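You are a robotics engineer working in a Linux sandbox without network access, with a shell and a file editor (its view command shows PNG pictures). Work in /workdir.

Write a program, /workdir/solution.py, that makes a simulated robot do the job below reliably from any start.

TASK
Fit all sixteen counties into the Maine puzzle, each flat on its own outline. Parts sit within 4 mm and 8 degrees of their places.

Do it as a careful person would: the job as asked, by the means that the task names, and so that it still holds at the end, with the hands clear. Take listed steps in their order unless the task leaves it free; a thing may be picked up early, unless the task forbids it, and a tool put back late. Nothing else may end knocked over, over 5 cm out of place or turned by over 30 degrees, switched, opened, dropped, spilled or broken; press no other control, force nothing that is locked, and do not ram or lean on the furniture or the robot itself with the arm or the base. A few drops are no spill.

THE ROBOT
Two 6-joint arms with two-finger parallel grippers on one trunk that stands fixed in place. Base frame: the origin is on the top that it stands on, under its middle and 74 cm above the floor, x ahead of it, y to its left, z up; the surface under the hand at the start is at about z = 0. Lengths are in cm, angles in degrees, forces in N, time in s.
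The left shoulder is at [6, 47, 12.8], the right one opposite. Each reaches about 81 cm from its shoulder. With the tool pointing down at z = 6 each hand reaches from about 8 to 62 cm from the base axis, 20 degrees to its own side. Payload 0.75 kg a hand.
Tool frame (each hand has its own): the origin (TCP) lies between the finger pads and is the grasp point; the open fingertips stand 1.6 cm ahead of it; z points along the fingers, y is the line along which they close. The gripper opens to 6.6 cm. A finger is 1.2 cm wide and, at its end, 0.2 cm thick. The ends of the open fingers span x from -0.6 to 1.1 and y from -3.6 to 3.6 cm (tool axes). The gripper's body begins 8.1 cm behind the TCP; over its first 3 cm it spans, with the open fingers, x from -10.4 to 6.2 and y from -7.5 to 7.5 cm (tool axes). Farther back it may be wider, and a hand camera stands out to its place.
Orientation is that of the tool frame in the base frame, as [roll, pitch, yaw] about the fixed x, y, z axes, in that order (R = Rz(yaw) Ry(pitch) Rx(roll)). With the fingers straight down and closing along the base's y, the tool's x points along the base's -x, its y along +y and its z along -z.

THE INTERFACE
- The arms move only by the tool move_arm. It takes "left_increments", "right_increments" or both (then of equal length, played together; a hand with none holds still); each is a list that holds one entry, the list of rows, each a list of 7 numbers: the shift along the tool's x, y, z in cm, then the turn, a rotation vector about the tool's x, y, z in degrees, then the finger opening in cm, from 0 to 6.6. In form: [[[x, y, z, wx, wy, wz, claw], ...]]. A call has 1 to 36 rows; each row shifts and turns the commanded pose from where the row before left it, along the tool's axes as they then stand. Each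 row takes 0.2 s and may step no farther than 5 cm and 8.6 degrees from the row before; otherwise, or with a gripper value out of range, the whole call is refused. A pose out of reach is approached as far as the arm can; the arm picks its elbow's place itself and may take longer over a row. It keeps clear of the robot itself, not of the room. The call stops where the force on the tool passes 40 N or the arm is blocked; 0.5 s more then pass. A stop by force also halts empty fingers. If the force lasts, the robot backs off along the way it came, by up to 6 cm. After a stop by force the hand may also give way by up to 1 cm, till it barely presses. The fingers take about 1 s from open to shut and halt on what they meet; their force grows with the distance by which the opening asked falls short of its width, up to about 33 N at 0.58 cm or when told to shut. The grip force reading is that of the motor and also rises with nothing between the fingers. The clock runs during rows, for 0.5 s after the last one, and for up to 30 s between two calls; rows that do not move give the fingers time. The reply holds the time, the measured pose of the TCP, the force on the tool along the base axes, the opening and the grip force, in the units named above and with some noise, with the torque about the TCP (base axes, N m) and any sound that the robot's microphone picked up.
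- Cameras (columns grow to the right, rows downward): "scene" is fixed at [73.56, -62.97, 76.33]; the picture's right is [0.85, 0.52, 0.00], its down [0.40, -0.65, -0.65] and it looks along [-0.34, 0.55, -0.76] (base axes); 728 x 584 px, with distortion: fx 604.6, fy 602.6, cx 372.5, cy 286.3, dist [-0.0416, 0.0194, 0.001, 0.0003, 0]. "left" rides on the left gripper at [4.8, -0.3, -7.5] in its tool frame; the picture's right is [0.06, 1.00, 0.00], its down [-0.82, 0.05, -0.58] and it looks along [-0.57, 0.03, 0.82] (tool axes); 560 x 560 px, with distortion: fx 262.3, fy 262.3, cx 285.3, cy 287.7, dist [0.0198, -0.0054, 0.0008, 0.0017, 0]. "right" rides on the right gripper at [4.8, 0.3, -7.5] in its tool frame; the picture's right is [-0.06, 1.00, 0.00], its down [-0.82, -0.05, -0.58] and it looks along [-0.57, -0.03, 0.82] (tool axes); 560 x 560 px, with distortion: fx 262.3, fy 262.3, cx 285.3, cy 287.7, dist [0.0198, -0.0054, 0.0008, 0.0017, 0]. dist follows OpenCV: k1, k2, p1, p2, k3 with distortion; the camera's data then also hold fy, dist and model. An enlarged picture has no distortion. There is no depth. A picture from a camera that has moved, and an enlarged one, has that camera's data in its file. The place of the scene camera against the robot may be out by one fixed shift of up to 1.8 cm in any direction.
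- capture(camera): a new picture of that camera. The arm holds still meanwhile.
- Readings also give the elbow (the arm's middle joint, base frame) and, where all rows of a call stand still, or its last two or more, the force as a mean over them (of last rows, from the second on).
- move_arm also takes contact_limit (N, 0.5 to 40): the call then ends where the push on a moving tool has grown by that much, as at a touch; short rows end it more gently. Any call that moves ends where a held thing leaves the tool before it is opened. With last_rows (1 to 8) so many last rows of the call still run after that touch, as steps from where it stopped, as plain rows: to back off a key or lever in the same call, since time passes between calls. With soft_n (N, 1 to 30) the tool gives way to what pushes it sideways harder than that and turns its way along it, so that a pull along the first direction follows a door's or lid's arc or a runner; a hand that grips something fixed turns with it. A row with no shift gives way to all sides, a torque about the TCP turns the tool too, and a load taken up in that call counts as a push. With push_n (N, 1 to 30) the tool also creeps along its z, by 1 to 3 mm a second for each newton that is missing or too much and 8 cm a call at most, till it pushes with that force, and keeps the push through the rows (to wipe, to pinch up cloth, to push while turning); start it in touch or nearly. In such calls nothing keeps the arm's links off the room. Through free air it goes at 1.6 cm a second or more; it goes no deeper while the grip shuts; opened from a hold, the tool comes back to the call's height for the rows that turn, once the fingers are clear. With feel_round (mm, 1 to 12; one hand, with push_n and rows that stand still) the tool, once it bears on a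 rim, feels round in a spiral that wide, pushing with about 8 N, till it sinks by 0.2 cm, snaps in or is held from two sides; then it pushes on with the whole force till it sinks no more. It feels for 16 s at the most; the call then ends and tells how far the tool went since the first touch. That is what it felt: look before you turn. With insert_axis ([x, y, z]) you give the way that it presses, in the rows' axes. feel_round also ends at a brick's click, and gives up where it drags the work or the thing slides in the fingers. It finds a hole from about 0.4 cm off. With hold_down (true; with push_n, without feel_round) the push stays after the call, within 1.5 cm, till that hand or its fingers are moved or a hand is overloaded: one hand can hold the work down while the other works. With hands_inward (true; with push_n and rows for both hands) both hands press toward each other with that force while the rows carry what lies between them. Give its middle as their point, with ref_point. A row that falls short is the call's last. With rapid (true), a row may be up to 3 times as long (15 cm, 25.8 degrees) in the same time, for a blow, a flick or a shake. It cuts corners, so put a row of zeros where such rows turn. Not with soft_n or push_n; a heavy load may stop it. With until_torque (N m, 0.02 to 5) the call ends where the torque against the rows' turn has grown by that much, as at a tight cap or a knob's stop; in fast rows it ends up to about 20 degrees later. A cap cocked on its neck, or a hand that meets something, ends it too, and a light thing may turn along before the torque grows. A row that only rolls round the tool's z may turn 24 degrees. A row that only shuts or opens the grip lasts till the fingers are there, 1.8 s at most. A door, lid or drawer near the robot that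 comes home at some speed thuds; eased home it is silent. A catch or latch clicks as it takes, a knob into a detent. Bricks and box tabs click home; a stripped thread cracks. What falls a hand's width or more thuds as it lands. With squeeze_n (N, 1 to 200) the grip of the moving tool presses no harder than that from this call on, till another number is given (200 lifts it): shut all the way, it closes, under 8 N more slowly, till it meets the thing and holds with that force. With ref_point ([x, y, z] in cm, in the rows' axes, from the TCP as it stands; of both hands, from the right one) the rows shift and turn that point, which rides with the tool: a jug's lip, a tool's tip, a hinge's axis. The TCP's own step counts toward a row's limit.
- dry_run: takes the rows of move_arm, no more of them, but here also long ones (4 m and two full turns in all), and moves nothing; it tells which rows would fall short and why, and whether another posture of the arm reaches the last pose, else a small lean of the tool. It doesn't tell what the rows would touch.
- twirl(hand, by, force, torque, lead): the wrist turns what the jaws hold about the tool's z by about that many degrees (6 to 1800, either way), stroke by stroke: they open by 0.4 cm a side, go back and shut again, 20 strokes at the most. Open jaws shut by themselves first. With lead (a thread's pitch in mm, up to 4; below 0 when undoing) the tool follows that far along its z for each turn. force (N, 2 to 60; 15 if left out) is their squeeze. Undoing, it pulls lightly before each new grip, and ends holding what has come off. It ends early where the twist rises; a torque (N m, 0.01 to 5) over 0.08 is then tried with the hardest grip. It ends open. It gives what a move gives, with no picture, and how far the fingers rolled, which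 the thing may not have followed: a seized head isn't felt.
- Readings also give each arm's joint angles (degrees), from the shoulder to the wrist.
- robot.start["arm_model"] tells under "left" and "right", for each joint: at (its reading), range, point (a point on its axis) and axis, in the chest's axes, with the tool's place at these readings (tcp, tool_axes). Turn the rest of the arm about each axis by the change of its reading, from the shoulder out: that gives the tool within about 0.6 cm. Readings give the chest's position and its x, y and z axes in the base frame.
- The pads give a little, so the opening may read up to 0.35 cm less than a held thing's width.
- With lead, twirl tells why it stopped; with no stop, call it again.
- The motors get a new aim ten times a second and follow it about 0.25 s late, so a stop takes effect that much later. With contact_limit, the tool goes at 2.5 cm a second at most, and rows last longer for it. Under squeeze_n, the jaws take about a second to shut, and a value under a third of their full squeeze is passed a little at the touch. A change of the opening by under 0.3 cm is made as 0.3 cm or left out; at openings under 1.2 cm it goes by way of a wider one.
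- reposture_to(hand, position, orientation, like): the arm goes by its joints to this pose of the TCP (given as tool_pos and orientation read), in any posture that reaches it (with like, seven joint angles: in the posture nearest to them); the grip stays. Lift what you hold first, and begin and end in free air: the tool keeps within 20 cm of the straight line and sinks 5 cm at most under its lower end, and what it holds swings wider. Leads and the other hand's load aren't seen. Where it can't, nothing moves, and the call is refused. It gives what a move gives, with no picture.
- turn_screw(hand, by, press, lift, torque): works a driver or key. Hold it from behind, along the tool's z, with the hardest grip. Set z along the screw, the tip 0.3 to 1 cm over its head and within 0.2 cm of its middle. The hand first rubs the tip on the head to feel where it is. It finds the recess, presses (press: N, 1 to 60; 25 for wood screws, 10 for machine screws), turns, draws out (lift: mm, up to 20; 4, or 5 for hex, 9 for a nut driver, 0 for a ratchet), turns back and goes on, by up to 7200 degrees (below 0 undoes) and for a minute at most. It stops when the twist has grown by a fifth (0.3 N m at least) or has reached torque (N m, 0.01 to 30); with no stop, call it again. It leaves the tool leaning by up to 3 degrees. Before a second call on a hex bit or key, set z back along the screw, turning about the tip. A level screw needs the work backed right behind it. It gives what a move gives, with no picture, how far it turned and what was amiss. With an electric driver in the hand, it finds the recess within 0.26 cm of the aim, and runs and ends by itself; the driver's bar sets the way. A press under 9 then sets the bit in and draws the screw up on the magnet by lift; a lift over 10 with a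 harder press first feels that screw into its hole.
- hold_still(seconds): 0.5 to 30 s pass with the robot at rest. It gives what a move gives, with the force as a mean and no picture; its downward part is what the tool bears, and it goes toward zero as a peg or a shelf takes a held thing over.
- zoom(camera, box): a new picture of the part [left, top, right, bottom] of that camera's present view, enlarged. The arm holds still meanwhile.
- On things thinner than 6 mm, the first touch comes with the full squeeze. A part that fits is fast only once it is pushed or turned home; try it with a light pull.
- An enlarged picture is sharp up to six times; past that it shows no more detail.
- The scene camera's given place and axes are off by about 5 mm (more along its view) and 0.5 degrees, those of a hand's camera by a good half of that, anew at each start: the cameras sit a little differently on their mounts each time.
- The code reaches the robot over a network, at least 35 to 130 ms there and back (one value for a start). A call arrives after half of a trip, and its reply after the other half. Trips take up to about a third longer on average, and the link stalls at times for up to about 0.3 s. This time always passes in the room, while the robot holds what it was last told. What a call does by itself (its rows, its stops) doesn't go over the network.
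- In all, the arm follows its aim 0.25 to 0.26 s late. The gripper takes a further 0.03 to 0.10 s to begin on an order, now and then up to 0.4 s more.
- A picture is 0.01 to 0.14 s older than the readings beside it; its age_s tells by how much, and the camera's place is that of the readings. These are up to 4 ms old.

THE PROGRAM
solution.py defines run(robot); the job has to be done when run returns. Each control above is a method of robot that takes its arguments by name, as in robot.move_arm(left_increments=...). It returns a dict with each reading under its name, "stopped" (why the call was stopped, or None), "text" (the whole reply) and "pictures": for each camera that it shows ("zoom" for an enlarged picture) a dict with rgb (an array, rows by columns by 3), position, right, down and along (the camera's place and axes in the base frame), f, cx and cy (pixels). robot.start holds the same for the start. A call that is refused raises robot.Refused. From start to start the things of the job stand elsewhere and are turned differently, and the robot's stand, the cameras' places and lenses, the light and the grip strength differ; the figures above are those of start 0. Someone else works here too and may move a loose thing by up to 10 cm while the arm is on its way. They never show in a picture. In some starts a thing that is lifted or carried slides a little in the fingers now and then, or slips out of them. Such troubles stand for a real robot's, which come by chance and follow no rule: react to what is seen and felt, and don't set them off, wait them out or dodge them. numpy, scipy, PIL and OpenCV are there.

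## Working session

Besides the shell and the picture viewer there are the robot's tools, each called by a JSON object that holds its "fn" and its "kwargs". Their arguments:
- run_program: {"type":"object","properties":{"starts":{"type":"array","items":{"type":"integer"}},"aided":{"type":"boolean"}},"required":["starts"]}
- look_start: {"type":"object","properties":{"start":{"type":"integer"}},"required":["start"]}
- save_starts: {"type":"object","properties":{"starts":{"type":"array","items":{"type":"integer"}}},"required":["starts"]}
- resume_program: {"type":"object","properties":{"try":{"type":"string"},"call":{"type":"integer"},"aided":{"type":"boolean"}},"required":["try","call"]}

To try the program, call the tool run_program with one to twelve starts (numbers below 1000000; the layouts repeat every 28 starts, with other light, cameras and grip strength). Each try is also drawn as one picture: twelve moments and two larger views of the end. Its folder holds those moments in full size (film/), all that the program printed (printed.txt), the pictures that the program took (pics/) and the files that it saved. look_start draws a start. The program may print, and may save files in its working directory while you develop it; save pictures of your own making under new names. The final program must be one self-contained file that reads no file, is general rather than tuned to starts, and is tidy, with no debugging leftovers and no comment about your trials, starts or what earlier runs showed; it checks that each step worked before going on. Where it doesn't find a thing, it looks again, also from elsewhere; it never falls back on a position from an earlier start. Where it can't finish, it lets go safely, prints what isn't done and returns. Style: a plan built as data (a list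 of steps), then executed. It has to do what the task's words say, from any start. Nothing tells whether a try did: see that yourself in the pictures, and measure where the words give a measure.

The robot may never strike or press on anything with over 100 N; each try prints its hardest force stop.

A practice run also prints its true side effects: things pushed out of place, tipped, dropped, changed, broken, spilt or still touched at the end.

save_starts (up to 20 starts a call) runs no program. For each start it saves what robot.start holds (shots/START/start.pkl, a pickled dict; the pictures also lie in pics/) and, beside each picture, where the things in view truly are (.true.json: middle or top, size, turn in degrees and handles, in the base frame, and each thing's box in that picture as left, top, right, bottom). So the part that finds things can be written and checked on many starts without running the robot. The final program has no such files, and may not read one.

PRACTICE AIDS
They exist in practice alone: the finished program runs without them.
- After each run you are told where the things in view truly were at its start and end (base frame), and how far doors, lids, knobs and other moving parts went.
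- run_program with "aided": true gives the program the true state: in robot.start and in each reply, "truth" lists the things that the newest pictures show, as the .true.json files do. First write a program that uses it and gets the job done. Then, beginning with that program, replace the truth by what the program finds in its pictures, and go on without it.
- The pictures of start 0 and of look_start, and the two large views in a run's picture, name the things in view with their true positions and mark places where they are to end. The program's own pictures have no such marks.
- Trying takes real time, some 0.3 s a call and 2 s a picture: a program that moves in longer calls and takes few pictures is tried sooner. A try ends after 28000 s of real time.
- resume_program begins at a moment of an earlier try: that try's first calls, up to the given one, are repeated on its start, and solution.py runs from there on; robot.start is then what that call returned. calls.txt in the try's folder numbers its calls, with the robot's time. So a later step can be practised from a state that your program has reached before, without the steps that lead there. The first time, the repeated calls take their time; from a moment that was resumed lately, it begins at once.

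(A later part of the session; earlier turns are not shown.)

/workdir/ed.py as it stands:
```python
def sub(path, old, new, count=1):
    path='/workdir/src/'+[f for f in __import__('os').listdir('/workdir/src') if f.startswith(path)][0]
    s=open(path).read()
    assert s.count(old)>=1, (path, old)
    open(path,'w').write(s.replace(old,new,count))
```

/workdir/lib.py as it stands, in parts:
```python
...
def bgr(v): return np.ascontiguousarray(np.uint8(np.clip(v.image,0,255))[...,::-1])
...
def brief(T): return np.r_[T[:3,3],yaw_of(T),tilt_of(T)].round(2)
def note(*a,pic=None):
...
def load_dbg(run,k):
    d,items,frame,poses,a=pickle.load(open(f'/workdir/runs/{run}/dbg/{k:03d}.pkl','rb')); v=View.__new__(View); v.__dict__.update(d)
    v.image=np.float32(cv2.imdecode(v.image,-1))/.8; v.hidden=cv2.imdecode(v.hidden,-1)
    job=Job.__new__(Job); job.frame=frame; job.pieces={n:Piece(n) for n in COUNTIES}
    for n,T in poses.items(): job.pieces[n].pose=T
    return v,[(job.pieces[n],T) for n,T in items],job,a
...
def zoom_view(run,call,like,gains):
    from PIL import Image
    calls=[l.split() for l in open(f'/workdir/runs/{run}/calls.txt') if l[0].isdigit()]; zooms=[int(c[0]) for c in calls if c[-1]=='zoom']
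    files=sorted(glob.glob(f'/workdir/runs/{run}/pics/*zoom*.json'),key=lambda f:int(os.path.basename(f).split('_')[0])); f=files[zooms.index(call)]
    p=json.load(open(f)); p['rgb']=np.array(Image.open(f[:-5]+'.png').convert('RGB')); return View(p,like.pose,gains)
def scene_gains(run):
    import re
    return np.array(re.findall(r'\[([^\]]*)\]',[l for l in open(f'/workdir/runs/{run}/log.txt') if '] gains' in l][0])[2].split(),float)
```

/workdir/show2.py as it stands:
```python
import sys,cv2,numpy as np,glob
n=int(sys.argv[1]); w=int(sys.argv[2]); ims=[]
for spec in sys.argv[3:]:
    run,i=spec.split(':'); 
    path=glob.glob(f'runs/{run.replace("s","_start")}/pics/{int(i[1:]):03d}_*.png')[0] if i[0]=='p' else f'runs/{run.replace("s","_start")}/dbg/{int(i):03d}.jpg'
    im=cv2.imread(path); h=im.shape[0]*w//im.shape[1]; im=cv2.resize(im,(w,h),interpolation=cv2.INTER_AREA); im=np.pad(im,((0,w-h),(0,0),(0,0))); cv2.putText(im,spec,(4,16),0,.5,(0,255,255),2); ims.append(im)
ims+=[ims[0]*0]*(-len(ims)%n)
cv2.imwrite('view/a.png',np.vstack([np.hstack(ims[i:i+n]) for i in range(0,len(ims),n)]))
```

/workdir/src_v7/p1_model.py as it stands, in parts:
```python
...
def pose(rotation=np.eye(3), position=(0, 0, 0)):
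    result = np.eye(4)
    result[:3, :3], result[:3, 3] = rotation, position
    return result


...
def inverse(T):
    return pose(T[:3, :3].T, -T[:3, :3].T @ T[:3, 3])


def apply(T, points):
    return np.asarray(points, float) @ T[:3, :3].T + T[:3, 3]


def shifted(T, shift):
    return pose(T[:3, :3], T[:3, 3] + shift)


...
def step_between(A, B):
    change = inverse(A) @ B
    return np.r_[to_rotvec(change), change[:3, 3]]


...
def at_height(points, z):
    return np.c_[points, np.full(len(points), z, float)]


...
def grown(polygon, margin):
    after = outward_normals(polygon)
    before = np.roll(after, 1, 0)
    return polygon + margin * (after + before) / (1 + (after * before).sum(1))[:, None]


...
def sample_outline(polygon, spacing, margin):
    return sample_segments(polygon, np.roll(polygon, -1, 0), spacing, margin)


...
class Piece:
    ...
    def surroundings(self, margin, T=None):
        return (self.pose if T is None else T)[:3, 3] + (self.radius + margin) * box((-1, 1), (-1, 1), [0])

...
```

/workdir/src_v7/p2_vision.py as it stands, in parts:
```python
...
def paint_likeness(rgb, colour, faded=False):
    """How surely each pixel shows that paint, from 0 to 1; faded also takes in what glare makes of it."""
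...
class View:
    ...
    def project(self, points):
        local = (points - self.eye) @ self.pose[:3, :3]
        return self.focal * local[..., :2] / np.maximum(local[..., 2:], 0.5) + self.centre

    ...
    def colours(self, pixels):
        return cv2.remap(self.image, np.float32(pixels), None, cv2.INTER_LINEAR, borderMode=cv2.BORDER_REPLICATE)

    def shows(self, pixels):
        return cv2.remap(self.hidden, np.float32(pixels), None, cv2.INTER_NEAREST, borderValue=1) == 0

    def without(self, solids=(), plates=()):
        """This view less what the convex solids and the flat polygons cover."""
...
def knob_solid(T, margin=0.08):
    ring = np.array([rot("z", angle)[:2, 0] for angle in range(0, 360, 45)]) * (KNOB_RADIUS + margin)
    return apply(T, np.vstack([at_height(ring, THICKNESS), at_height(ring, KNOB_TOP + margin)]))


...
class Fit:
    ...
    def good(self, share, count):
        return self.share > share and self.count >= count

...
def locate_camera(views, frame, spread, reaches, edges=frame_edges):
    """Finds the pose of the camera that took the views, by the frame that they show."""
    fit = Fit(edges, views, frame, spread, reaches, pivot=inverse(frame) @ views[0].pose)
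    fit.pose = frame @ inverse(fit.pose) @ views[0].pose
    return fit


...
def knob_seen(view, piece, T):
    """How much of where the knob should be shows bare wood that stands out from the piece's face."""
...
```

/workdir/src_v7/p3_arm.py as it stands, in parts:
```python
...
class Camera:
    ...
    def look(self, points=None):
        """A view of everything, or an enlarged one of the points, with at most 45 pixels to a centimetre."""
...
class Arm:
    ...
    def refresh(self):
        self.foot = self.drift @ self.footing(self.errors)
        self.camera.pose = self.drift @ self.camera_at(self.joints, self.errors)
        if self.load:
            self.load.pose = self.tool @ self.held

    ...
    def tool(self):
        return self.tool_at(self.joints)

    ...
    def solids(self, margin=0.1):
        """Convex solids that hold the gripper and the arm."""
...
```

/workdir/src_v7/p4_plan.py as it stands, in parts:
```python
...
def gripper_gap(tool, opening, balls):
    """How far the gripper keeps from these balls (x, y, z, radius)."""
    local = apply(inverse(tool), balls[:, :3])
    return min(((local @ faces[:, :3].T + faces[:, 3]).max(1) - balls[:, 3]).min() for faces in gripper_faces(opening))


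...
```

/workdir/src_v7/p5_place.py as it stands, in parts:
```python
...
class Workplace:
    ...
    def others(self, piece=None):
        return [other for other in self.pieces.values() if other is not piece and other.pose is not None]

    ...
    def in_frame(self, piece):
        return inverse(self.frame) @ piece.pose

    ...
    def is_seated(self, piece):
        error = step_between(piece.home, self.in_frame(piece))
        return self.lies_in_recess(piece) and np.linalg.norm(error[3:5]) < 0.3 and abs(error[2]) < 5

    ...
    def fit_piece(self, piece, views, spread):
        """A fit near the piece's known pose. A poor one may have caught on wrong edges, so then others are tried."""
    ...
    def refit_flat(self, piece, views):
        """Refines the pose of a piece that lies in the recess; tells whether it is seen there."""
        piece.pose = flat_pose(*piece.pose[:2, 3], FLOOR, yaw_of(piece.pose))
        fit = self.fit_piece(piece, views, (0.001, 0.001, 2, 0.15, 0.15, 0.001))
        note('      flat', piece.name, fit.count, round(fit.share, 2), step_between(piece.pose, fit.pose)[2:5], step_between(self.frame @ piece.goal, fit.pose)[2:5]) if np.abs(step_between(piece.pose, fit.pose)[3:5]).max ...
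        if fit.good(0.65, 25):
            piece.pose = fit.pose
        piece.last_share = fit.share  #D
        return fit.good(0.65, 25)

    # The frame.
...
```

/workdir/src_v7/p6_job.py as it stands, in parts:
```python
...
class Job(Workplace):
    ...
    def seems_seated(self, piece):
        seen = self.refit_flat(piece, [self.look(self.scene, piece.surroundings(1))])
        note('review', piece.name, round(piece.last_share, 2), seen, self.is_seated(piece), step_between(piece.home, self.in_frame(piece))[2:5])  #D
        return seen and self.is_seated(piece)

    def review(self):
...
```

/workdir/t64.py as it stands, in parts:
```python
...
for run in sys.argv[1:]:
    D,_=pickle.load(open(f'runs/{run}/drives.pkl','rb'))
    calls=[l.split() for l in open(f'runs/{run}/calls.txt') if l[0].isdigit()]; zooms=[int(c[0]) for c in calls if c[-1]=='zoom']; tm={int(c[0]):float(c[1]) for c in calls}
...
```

```bash
cd /workdir && PYTHONPATH=. python - <<'E'
from ed import sub
sub('p5','''        """Refines the pose of a piece that lies in the recess; tells whether it is seen there."""''','''        """Refines the pose of a piece that lies in the recess, and returns the fit."""''')
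sub('p5','''        piece.last_share = fit.share  #D
        return fit.good(0.65, 25)
''','''        return fit
''')
sub('p6','''        seen = self.refit_flat(piece, [self.look(self.scene, piece.surroundings(1))])
        note('review', piece.name, round(piece.last_share, 2), seen, self.is_seated(piece), step_between(piece.home, self.in_frame(piece))[2:5])  #D
        return seen and self.is_seated(piece)
''','''        """Whether the scene camera shows the piece in place, and no pose with one end up suits it much better."""
        view = self.look(self.scene, piece.surroundings(1))
        flat = self.refit_flat(piece, [view])
        free = self.fit_piece(piece, [view], (10, 10, 5, 0.3, 0.3, 0.4))
        heights = apply(free.pose, at_height(piece.outline, 0))[:, 2]
        if free.good(SURE, 1.1 * flat.count) and np.ptp(heights) > 0.4:
            sight = view.eye - free.pose[:3, 3]
            piece.pose = shifted(free.pose, (FLOOR - heights.min()) * sight / sight[2])
        note('review', piece.name, round(flat.share, 2), round(free.share, 2), 'rise', round(np.ptp(heights), 2), self.is_seated(piece), step_between(piece.home, self.in_frame(piece))[2:5])  #D
        return flat.good(SURE, 25) and self.is_seated(piece)
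''')
E
grep -n -B22 -A8 "SETBACK" runs/035_start1023/log.txt | cut -c1-170; grep -n -A75 "===== Lincoln" runs/035_start1029/log.txt | head -75 | cut -c1-170
```

```text
82-[92]    loose 27 0.38 [-22.66 -10.48  0.6 -21.73  0.04] 
83-[92]    askew (27, 0.44, array([-23.06, -10.71,   0.9 , -22.75,  18.83])) 
84-[94] identify Penobscot scene (221, 0.87, array([21.12, -2.33,  0.57, 23.82,  0.3 ]))  <27>
85-[95] identify Lincoln scene (67, 0.82, array([ 16.43, -12.73,   0.47,  20.7 ,   0.15]))  <28>
86-[96] identify Knox scene (56, 0.85, array([ 30.65, -14.74,   0.47,  24.94,   0.52]))  <29>
87-[96] STEP survey True 120 
88-[96] ===== York right lean 28 cost 2.0 False 
89-[99] frame 90 0.99 [-0.01 0.  -0.03] 
90-[100] camera 184 0.98 [0.04 0.08 0.06 0.11 0.01 0.07] elbow 56 
91-[100] piece 2 105 0.89 vs goal [-1.29 2.04 0.21 -0.11 0.04 -0.32] change [ 1.4 -0.4  0.87 0.1  0.14 -0.25]  <30>
92-[100]  <31>
93-[101]    e [-0.21 -0.07 0.07 0.08 -0.17 0.2 ] 
94-[102] frame 89 0.99 [ 0.01 0.  -0.03] 
95-[103] camera 192 0.99 [-0.01 -0.06 -0.14 -0.08 0.03 0.02] elbow 56 
96-[103] piece 2 89 0.72 vs goal [-1.83 2.49 -0.42 -0.  0.11 -0.6 ] change [-0.53 0.46 -0.63 0.12 0.08 -0.28]  <32>
97-[103] piece 1 61 0.72 vs goal [-1.  2.55 -0.51 -0.01 0.11 -0.74] change [ 0.3  0.52 -0.71 0.11 0.07 -0.42]  <33>
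98-[103]  <34>
99-[104] resight York 60 0.66 [ 0.24 -0.28 -0.31 0.1  0.04 -0.43]  <35>
100-[105]    e [ 0.26 0.23 -0.19 -0.01 0.15 0.08] 
101-[106]    e [-0.16 0.27 -0.2  0.01 0.03 0.06] 
102-[106] at grasp [-0.16 0.27 -0.2  0.01 0.03 0.06] 
103-[107] width 0.0 
104:[107] SETBACK fit York the fingers missed the knob of York 
105-[111] track 835 0.99 [-0.02 0.  0.02] 
106-[112] track 835 0.99 [-0. -0. -0.] 
107-[114] identify York scene (77, 0.84, array([ 23.99, -14.16,   0.29,   1.68,   2.09]))  <36>
108-[115] identify York scene (67, 0.72, array([ -8.95, -12.51,   1.24,  -0.17,   1.17]))  <37>
109-[115]    loose 67 0.72 [ -8.97 -12.55  1.3  -0.41  1.75] 
110-[115]    askew (73, 0.78, array([ -9.04, -12.6 ,   1.53,  -0.38,   1.1 ])) 
111-[116] identify York scene (30, 0.33, array([ -0.05,  -8.1 ,   1.32, -23.92,   0.2 ]))  <38>
112-[116]    loose 32 0.34 [ -0.05 -8.08  1.34 -24.09  2.81] 
242:[212] ===== Lincoln left lean 48 cost 4.2 False 
243-[216] identify Lincoln left (67, 0.99, array([ 18.7 , -16.74,   0.88, 121.68,   0.87]))  <69>
244-[216]    loose 68 0.92 [ 18.75 -16.77  0.8 122.04  5.12] 
245-[217]    e [-0.53 0.23 0.42 -0.37 -0.39 0. ] 
246-[218]    e [-0.08 0.27 -0.17 0.05 0.09 0.12] 
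247-[219] resight Lincoln 51 0.98 [-0.17 0.46 0.56 0.12 0.08 0.31]  <70>
248-[220]    e [-0.62 -0.26 -0.47 0.4 -0.02 -0.85] 
249-[221]    e [-1.21 0.58 -0.04 0.4 -0.15 -0.6 ] 
250-[222]    e [-1.66 0.18 -0.09 0.37 -0.15 -0.7 ] 
251-[223]    e [-1.53 -0.29 0.35 0.35 -0.14 -0.82] 
252-[224]    e [-1.78 0.2  1.1  0.27 -0.18 -0.67] 
253-[225] at grasp [-1.66 0.52 1.11 0.21 -0.09 -0.62] 
254-[226] width 0.0 
255-[226] SETBACK fit Lincoln the fingers missed the knob of Lincoln 
256-[230] track 685 1.0 [0.03 0.01 0.02] 
257-[231] review York 0.95 True True [-0.08 -0.02 -0.11] 
258-[232] review Oxford 0.99 True True [-0.61 -0.02 -0.11] 
259-[233] review Cumberland 1.0 True True [-0.17 -0.08 0.01] 
260-[234]       flat Sagadahoc 63 0.95 [0.66 0.04 0.06] [ 0.6 -0.07 0.07] 
261-[234] review Sagadahoc 0.95 True True [ 0.6 -0.08 -0. ] 
262-[235] track 684 1.0 [-0. -0. 0.] 
263-[237] identify Lincoln scene (46, 0.61, array([ 18.74, -17.62,   0.07, 115.84,   0.42]))  <71>
264-[237]    loose 48 0.62 [ 18.67 -17.71  0.04 118.56  7.43] 
265-[237]    askew (81, 1.0, array([ 19.28, -17.15,   0.28, 127.8 ,  21.31])) 
266:[237] ===== Lincoln left lean 42 cost 6.6 [ 33.  3.  0.6 180.  0. ] 
267-[240] identify Lincoln left (72, 0.95, array([ 18.96, -17.33,   0.26, 125.92,   0.25]))  <72>
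268-[240]    loose 75 0.99 [ 18.96 -17.29  0.24 125.75  4.2 ] 
269-[240] SETBACK fit Lincoln Lincoln lies otherwise than it did 
270-[242] track 684 1.0 [ 0. -0. 0.] 
271-[243] review York 0.95 True True [-0.08 -0.02 -0.11] 
272-[244] review Oxford 0.99 True True [-0.64 -0.02 -0.11] 
273-[245] review Cumberland 1.0 True True [-0.18 -0.08 0.01] 
274-[246] review Sagadahoc 0.98 True True [ 0.71 -0.09 -0.01] 
275:[246] ===== Lincoln left lean 35 cost 6.4 [33.  3.  0.6 90.  0. ] 
276-[249] identify Lincoln left (84, 0.89, array([ 19.11, -17.27,   0.2 , 126.57,   0.27]))  <73>
277-[249]    loose 84 0.89 [ 19.13 -17.27  0.21 126.46  2.57] 
278-[249]    askew (84, 1.0, array([ 18.94, -17.19,   0.38, 127.02,  18.85])) 
279-[249] SETBACK fit Lincoln out of reach 
280-[251] track 685 1.0 [-0. 0. 0.] 
281-[252] review York 0.95 True True [-0.08 -0.02 -0.11] 
282-[253] review Oxford 0.99 True True [-0.64 -0.02 -0.11] 
283-[254] review Cumberland 1.0 True True [-0.18 -0.08 0.01] 
284-[255] review Sagadahoc 0.99 True True [ 0.72 -0.09 -0.01] 
285:[255] ===== Lincoln left lean 42 cost 7.5 [24.  6.  0.6 60.  0. ] 
286-[258] identify Lincoln left (47, 0.59, array([ 18.99, -17.4 ,   0.22, 117.9 ,   0.38]))  <74>
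287-[258]    loose 46 0.57 [ 19.02 -17.47  0.19 132.23  1.55] 
288-[258]    askew (77, 0.97, array([ 18.91, -17.41,   0.38, 126.86,  17.98])) 
289-[259]    e [ 0.26 0.23 0.35 -0.17 -0.27 0.22] 
290-[260]    e [ 0.8 -0.25 -0.31 -0.01 0.11 0. ] 
291-[261] resight Lincoln 79 0.99 [-0.15 0.17 0.  -0.  -0.03 0.05]  <75>
292-[262]    e [ 0.08 -0.01 -0.21 0.06 0.1  0.29] 
293-[263]    e [-0.15 -0.09 0.1  0.13 0.06 0.06] 
294-[263] at grasp [-0.15 -0.09 0.1  0.13 0.06 0.06] 
295-[264] width 0.96 
296-[266] resight Lincoln 50 0.98 [-0.91 -1.84 -4.71 -0.02 -0.  0.02]  <76>
297-[267]    e [ 0.25 0.26 0.39 -0.12 0.02 0.06] 
298:[270] ===== Lincoln left lean 35 cost 2.7 False 
299-[274] identify Lincoln left (89, 0.97, array([24.3 ,  6.18,  0.72, 61.29,  0.14]))  <77>
300-[275]    e [-0.14 -0.08 -0.24 -0.08 -0.03 0.05] 
301-[276] resight Lincoln 93 0.99 [ 0.15 0.12 -0.  0.02 -0.01 0.01]  <78>
302-[277]    e [-0.2  0.15 0.01 -0.08 -0.09 0.11] 
303-[277] at grasp [-0.2  0.15 0.01 -0.08 -0.09 0.11] 
304-[278] width 0.92 
305-[280] resight Lincoln 37 1.03 [ 0.3 -0.04 0.11 -0.  -0.03 -0.19]  <79>
306-[281] track 432 1.0 [ 0. -0. -0.] 
307-[282]    e [ 0.07 -0.  -0.02 0.04 -0.02 -0.09] 
308-[283] frame 152 0.99 [-0.  -0.  -0.03] 
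309-[284] camera 351 0.95 [ 0.08 0.01 -0.03 -0.03 -0.  0.01] elbow 58 
310-[284] piece 2 90 0.95 vs goal [ 0.72 1.33 -0.31 0.15 0.45 1.68] change [ 0.86 1.3 -0.37 -0.03 0.03 0.15]  <80>
311-[284]  <81>
312-[284] way in [0.2 0.4] 0.29 
313-[284]    e [-0.72 -1.33 0.31 0.07 -0.05 -0.68] 
314-[285]    e [-0.76 -1.08 0.03 -0.03 0.01 -0.04] 
315-[285] hover [-0.76 -1.08 0.03 -0.03 0.01 -0.04] 
316-[286] lowered [-1.35 -0.72 0.35 -0.01 -0.1  0.06] 
```

```bash
cd /workdir && grep -n "identify" runs/035_start1023/log.txt | head -32 | cut -c1-130; sed -n '113,135p' runs/035_start1023/log.txt | cut -c1-140; python show2.py 3 500 035s1023:30 035s1023:36 035s1023:37 035s1029:69 035s1029:70 035s1029:71
```

```text
44:[69] identify Aroostook scene (356, 1.0, array([-27.38,  -7.73,   0.77, -14.27,   0.54]))  <3>
45:[70] identify Somerset scene (232, 0.96, array([ 37.2 ,  -4.36,   0.4 , -28.01,   0.16]))  <4>
46:[71] identify Piscataquis scene (213, 0.99, array([-18.67,   7.11,   0.49,  24.44,   0.1 ]))  <5>
47:[72] identify Penobscot scene (221, 0.87, array([21.12, -2.33,  0.57, 23.83,  0.3 ]))  <6>
48:[73] identify Penobscot scene (30, 0.12, array([   4.55,    0.53,    1.52, -129.53,    0.76]))  <7>
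51:[74] identify Penobscot scene (67, 0.27, array([-43.41,  27.61,   0.18, -42.6 ,   1.52]))  <8>
54:[75] identify Washington scene (183, 0.98, array([-36.18,  18.41,  -0.12, 174.97,   6.33]))  <9>
56:[76] identify Oxford scene (177, 1.0, array([ 23.21,  16.11,   0.66, -93.7 ,   0.7 ]))  <10>
58:[77] identify Franklin scene (139, 1.0, array([-40.82,   0.28,   0.51, 150.56,   0.36]))  <11>
59:[78] identify Hancock scene (107, 0.92, array([36.02, 10.12,  0.38, -1.43,  0.25]))  <12>
60:[79] identify Kennebec scene (104, 0.99, array([-42.32,  -9.87,   0.56,  69.12,   0.62]))  <13>
61:[80] identify Waldo scene (81, 0.99, array([  26.65,    9.71,    0.48, -133.83,    0.34]))  <14>
62:[81] identify Cumberland scene (92, 1.0, array([-17.79,  -3.62,   0.83,   2.1 ,   0.38]))  <15>
63:[82] identify York scene (47, 0.52, array([ 19.57,  -0.33,   0.59, 166.9 ,   0.11]))  <16>
66:[83] identify York scene (78, 0.85, array([ 23.99, -14.16,   0.29,   1.68,   2.09]))  <17>
67:[84] identify York scene (68, 0.73, array([ -8.95, -12.54,   1.25,  -0.16,   1.23]))  <18>
70:[85] identify Androscoggin scene (74, 0.94, array([-17.46, -11.09,   0.58,  31.83,   0.29]))  <19>
71:[86] identify Lincoln scene (70, 0.85, array([ 16.42, -12.74,   0.48,  20.7 ,   0.05]))  <20>
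72:[87] identify Lincoln scene (29, 0.36, array([ 0.18, -8.03,  1.33,  3.77,  0.27]))  <21>
75:[88] identify Lincoln scene (49, 0.58, array([ 20.26, -21.89,   0.04, 103.9 ,   0.22]))  <22>
76:[89] identify Sagadahoc scene (75, 1.0, array([-41.92,   8.83,   0.45, -61.22,   1.15]))  <23>
77:[90] identify Knox scene (55, 0.83, array([ 30.66, -14.74,   0.47,  24.94,   0.51]))  <24>
78:[91] identify Knox scene (0, 0.0, array([ 16.95, -22.57,   0.  ,  -8.57,   0.  ]))  <25>
81:[92] identify Knox scene (27, 0.38, array([-22.66, -10.48,   0.6 , -21.72,   0.  ]))  <26>
84:[94] identify Penobscot scene (221, 0.87, array([21.12, -2.33,  0.57, 23.82,  0.3 ]))  <27>
85:[95] identify Lincoln scene (67, 0.82, array([ 16.43, -12.73,   0.47,  20.7 ,   0.15]))  <28>
86:[96] identify Knox scene (56, 0.85, array([ 30.65, -14.74,   0.47,  24.94,   0.52]))  <29>
107:[114] identify York scene (77, 0.84, array([ 23.99, -14.16,   0.29,   1.68,   2.09]))  <36>
108:[115] identify York scene (67, 0.72, array([ -8.95, -12.51,   1.24,  -0.17,   1.17]))  <37>
111:[116] identify York scene (30, 0.33, array([ -0.05,  -8.1 ,   1.32, -23.92,   0.2 ]))  <38>
114:[117] identify York scene (67, 0.72, array([ -8.95, -12.51,   1.23,  -0.21,   1.28]))  <39>
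117:[119] identify York scene (78, 0.85, array([ 23.99, -14.16,   0.29,   1.68,   2.08]))  <40>
[116]    askew (39, 0.45, array([ -0.1 ,  -9.04,   1.8 , 128.34,  36.85])) 
[117] identify York scene (67, 0.72, array([ -8.95, -12.51,   1.23,  -0.21,   1.28]))  <39>
[117]    loose 75 0.81 [ -8.97 -12.54  1.33 -0.33  1.06] 
[117]    askew (81, 0.87, array([ -9.12, -12.67,   1.59,  -0.68,   4.07])) 
[119] identify York scene (78, 0.85, array([ 23.99, -14.16,   0.29,   1.68,   2.08]))  <40>
[119] ===== York left lean 10 cost 5.0 [ 6. 15.  1.9 90.  0. ] 
[122] identify York left (91, 1.0, array([ 23.76, -14.23,   0.43,   2.24,   0.15]))  <41>
[123]    e [-0.35 0.22 0.17 0.18 -0.31 0.24] 
[124]    e [ 0.84 0.38 -0.07 0.07 0.18 -0.18] 
[125] resight York 63 1.0 [0.01 0.33 0.11 0.01 0.02 0.02]  <42>
[126]    e [ 0.12 0.09 0.08 -0.05 0.08 0.02] 
[126] at grasp [ 0.12 0.09 0.08 -0.05 0.08 0.02] 
[127] width 0.95 
[130] resight York 43 1.0 [-0.37 -0.1  0.27 -0.09 -0.03 0.18]  <43>
[131]    e [ 0.04 0.15 0.03 -0.  -0.06 0.03] 
[134] ===== York right lean 28 cost 2.2 False 
[138] frame 149 0.99 [-0.04 -0.  -0.03] 
[139] camera 92 0.8 [-0.03 0.03 0.02 0.07 -0.05 -0.02] elbow 70 3 
[139] piece 2 103 0.9 vs goal [-0.43 1.19 89.78 14.81 27.53 0.58] change [ 0.58 0.76 -0.36 -0.01 -0.05 -0.02]  <44>
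[139]  <45>
[140]    e [ 0.11 -0.17 -0.18 -0.21 0.13 -0.05] 
[141]    e [-0.54 -0.73 -0.05 0.  -0.09 0.1 ] 
[142] frame 153 0.99 [ 0. -0. 0.] 
```

View /workdir/view/a.png

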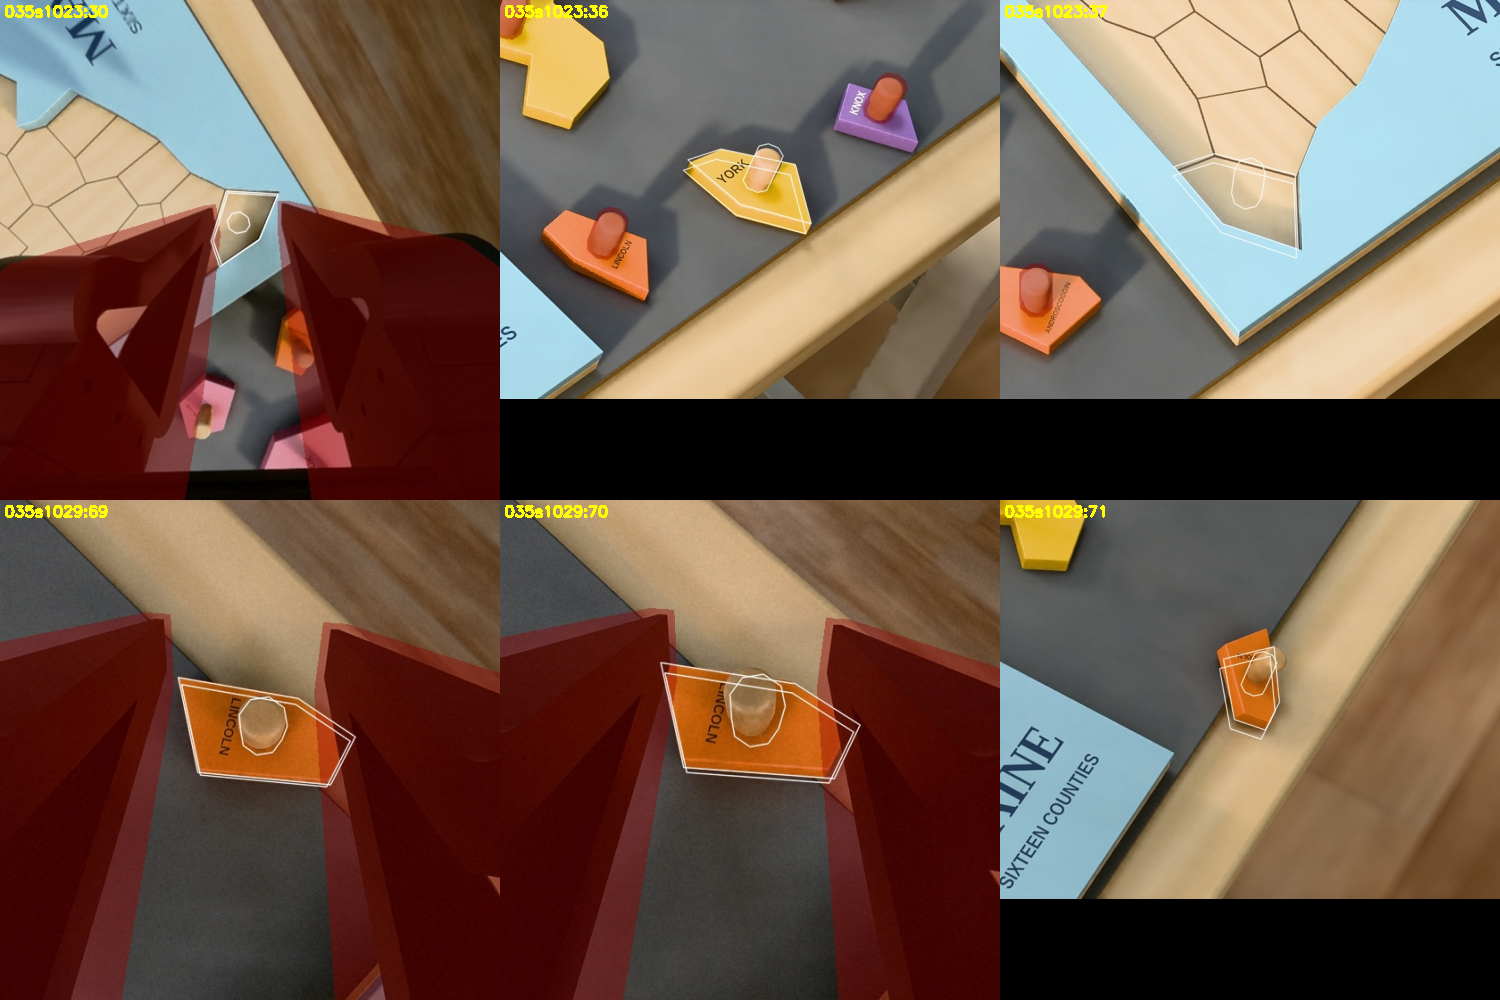

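```bash
cd /workdir && cat > drv.py <<'E'
from lib import *
import sys
run=sys.argv[1].replace('s','_start'); D,_=pickle.load(open(f'runs/{run}/drives.pkl','rb'))
np.set_printoptions(precision=2)
for n,hand,q0,aim0,b0,path,stride,free,load,aim,q,b,ub in D:
    if int(sys.argv[2])<=n<=int(sys.argv[3]): print(n,hand[0],'q',q.round(1),'want',path[-1]-q0,'got',q-q0,'bias',b)
E
python drv.py 035s1029 214 226; cat > t73.py <<'E'
from lib import *
import re,sys
R=[]
for d in sorted(sum((glob.glob(f'runs/{a}*') for a in sys.argv[1:]),[])):
    run=d[5:]
    for l in open(d+'/log.txt'):
        m=re.match(r'\[(\d+)\] identify (\w+) (\w+) \((\d+), ([\d.]+).*<(\d+)>',l)
        if not m or float(m[5])<.5: continue
        v,[(p,T)],job,_=load_dbg(run,int(m[6]))
        face=v.project(apply(T,at_height(sample_outline(grown(p.outline,-0.3),0.2,0)[0],THICKNESS)))[None]
        c=v.colours(face)[v.without([knob_solid(T)]).shows(face)]
        R.append((run,int(m[6]),p.name,p.colour,m[3],float(m[5]),round(float(knob_seen(v,p,T)),2),round(float(paint_likeness(c,p.colour).mean()),2) if len(c) else 0,brief(T)))
pickle.dump(R,open('/tmp/R.pkl','wb')); print(len(R))
for r in R:
    if r[6]<.25 or r[7]<.5: print(*r)
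E
python t73.py 034 035 | cut -c1-130 | head -70
```

```text
214 l q [ 33.2  57.   39.2 -45.4  76.6 -97.9] want [-28.21  92.66 -86.15 -45.85   1.19 -97.87] got [-28.28  92.45 -85.75 -45.59   1.37 -97.53] bias [ 0.1   0.07 -0.57 -0.2  -0.34 -0.27]
216 l q [ 36.1  58.6  43.  -54.9  74.5 -90.6] want [ 2.51  1.62  3.74 -9.85 -1.84  7.14] got [ 2.87  1.57  3.74 -9.5  -2.16  7.29] bias [-0.32 -0.07 -0.2  -0.32  0.14 -0.13]
217 l q [ 35.6  58.6  43.1 -55.   74.7 -90.7] want [-0.39  0.    0.   -0.18  0.3  -0.18] got [-0.5   0.01  0.14 -0.08  0.25 -0.1 ] bias [ 0.04 -0.11 -0.2  -0.15 -0.04 -0.1 ]
219 l q [ 35.8  60.3  41.3 -55.9  75.3 -89.5] want [ 0.46  1.94 -0.67 -1.03  0.02  1.7 ] got [ 0.2   1.69 -1.81 -0.9   0.52  1.22] bias [ 0.26  0.13  0.93 -0.16 -0.63  0.47]
220 l q [ 35.5  60.   41.8 -55.   74.3 -89.7] want [ 0.    0.    1.08  0.87 -0.71 -0.17] got [-0.26 -0.26  0.46  0.9  -0.95 -0.19] bias [ 0.13  0.01  0.98 -0.12 -0.14  0.26]
221 l q [ 35.6  59.4  42.9 -55.4  73.7 -88.6] want [ 0.39  0.    1.43 -0.68 -0.17  0.39] got [ 0.09 -0.6   1.18 -0.47 -0.57  1.05] bias [ 0.38 -0.04  0.78 -0.28  0.24 -0.49]
222 l q [ 35.8  59.   43.9 -56.1  73.3 -88.3] want [ 0.31  0.    1.52 -0.55 -0.42  0.  ] got [ 0.13 -0.48  1.   -0.63 -0.47  0.33] bias [ 0.4  -0.06  0.95 -0.09  0.11 -0.27]
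223 l q [ 35.6  58.3  45.3 -55.7  72.1 -88.3] want [ 0.    0.    1.17  0.56 -0.58 -0.59] got [-0.11 -0.7   1.37  0.36 -1.16 -0.01] bias [ 0.24 -0.08  0.34  0.13  0.57 -0.74]
224 l q [ 35.6  58.1  45.5 -55.4  72.1 -88.5] want [ 0.    0.    1.05  0.26 -0.42 -0.55] got [-0.06 -0.15  0.23  0.29  0.   -0.2 ] bias [ 0.19 -0.08  1.11  0.05 -0.08 -0.85]
558
034_start1020 6 Penobscot yellow scene 0.98 0.26 0.08 [22.06 -1.79  0.84 67.25  0.13]
034_start1020 11 Kennebec yellow scene 1.0 0.35 0.12 [-40.89 -15.71   0.47 175.22   0.95]
034_start1020 15 York yellow scene 0.61 0.66 0.0 [ -8.8  -12.6    1.16  -0.63   1.12]
034_start1020 17 Androscoggin orange scene 1.0 0.52 0.22 [-40.17  -1.5    0.51 102.73   0.31]
034_start1020 18 Lincoln orange scene 0.7 0.39 0.2 [ 21.96 -12.03   0.77  -6.34   0.48]
034_start1020 20 Lincoln orange scene 0.6 0.0 0.0 [ 41.39 -23.26  -0.08 115.92   0.19]
034_start1020 26 Lincoln orange scene 0.71 0.4 0.2 [ 21.96 -12.03   0.77  -6.33   0.45]
034_start1020 34 York yellow left 0.98 0.31 0.46 [ 28.36 -15.49   0.44 124.98   0.41]
034_start1020 104 Androscoggin orange right 0.99 0.87 0.21 [-40.16  -1.65   0.64 102.69   0.37]
034_start1020 150 Penobscot yellow left 1.01 0.17 0.1 [22.12 -1.69  0.75 67.24  0.85]
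034_start1020 200 Kennebec yellow right 0.77 0.0 0.1 [-40.99 -15.78   1.07 175.72   1.11]
035_start1023 16 York yellow scene 0.52 0.14 0.84 [ 19.57  -0.33   0.59 166.9    0.11]
035_start1023 18 York yellow scene 0.73 0.0 0.0 [ -8.95 -12.54   1.25  -0.16   1.23]
035_start1023 22 Lincoln orange scene 0.58 0.02 0.47 [ 20.26 -21.89   0.04 103.9    0.22]
035_start1023 37 York yellow scene 0.72 0.0 0.0 [ -8.95 -12.51   1.24  -0.17   1.17]
035_start1023 39 York yellow scene 0.72 0.0 0.0 [ -8.95 -12.51   1.23  -0.21   1.28]
035_start1033 25 York yellow scene 0.69 0.09 0.01 [ -9.04 -12.25   1.24  -1.08   1.61]
035_start1033 26 York yellow scene 0.58 0.0 0.01 [  18.02  -18.63   -0.03 -122.62    0.79]
035_start1035 15 York yellow scene 0.74 0.0 0.0 [ -8.96 -12.63   1.36   0.19   1.28]
035_start1035 22 York yellow scene 0.76 0.0 0.0 [ -8.97 -12.64   1.41   0.25   0.96]
035_start1035 27 York yellow right 0.99 0.18 0.98 [ 0.05 24.05 -0.21 90.55  0.52]
```

```bash
cd /workdir && cat > t74.py <<'E'
from lib import *
import types
run='035_start1029'; D,A=pickle.load(open(f'runs/{run}/drives.pkl','rb'))
st=pickle.load(open('shots/0/start.pkl','rb')); a=Arm(types.SimpleNamespace(start=st),'left'); a.sightings,a.errors,a.base,a.mount=A['left']
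v,[(p,T)],job,_=load_dbg(run,70); job.arms={'right':a,'left':a}
a.joints=[d for d in D if d[0]==219][0][10]; a.width=3; a.refresh()
print(brief(T),a.tool.round(2))
for s in a.solids(0): k=s[:,2].argmin(); print(s[k].round(1))
for o in job.others(p):
    b=np.array([[*apply(o.pose,z*UP),.6] for z in (1.3,2.2)]); g=gripper_gap(a.tool,3.0,b)
    if g<4: print(o.name,brief(o.pose),round(g,2))
print('own knob',gripper_gap(a.tool,3.0,np.array([[*apply(T,z*UP),.6] for z in (1.3,2.2)])), apply(inverse(a.tool),apply(T,2*UP)))
w,_,_,_=load_dbg(run,71)
import PIL.Image
w2=zoom_view(run,236,w,scene_gains(run)); im=bgr(w2)
for s in a.solids(0): cv2.polylines(im,[cv2.convexHull(np.int32(w2.project(s)))],True,(0,0,255),1)
cv2.imwrite('view/a.png',cv2.resize(im,None,fx=1.7,fy=1.7))
E
python t74.py; grep "identify.*\(Knox\|Penob\|Somer\)" runs/035_start1029/log.txt | cut -c1-120; sed -n '220,230p' runs/035_start1029/calls.txt; ls runs/035_start1029/film
```

```text
[ 18.6  -16.7    1.09 122.59   5.59] [[  0.39  -0.73   0.56  17.89]
 [ -0.45  -0.68  -0.57 -16.22]
 [  0.8   -0.03  -0.6    4.55]
 [  0.     0.     0.     1.  ]]
[ 19.8 -16.    3.1]
[ 17.4 -18.2   3. ]
[  7.2 -15.9   7. ]
[  8.6 -12.9   6. ]
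[ 14.7 -15.   11.8]
[ 5.7 -7.5  2.4]
[36.6 38.  -4.5]
[36.6 38.   8.3]
[ 2.2 -9.2 12. ]
Penobscot [20.92 -2.44  0.85 24.06  0.28] 3.48
own knob -0.6419176297541578 [-0.789 -0.069  1.406]
[70] identify Somerset scene (215, 0.88, array([ 37.15,  -4.44,   0.51, -28.1 ,   0.4 ]))  <4>
[72] identify Penobscot scene (241, 0.92, array([20.92, -2.44,  0.85, 24.06,  0.28]))  <6>
[87] identify Knox scene (62, 0.97, array([ 41.6 ,  10.13,   0.6 , 100.84,   0.39]))  <21>
[299] identify Knox left (77, 1.0, array([ 41.53,  10.09,   0.77, 100.53,   0.05]))  <88>
[499] identify Penobscot left (187, 1.0, array([21.06, -2.37,  0.73, 23.65,  0.91]))  <148>
[584] identify Somerset left (191, 1.0, array([ 36.93,  -4.5 ,   0.76, -28.09,   0.41]))  <173>
220 356.9 s move_arm
221 357.9 s move_arm
222 358.9 s move_arm
223 359.9 s move_arm
224 361.0 s move_arm
225 362.1 s move_arm
226 363.2 s move_arm
227 364.4 s move_arm
228 366.0 s move_arm
229 370.2 s move_arm
230 370.3 s zoom
00_0s.png
01_47s.png
02_77s.png
03_130s.png
04_191s.png
05_273s.png
06_345s.png
07_482s.png
08_665s.png
09_872s.png
10_967s.png
11_1090s.png
```

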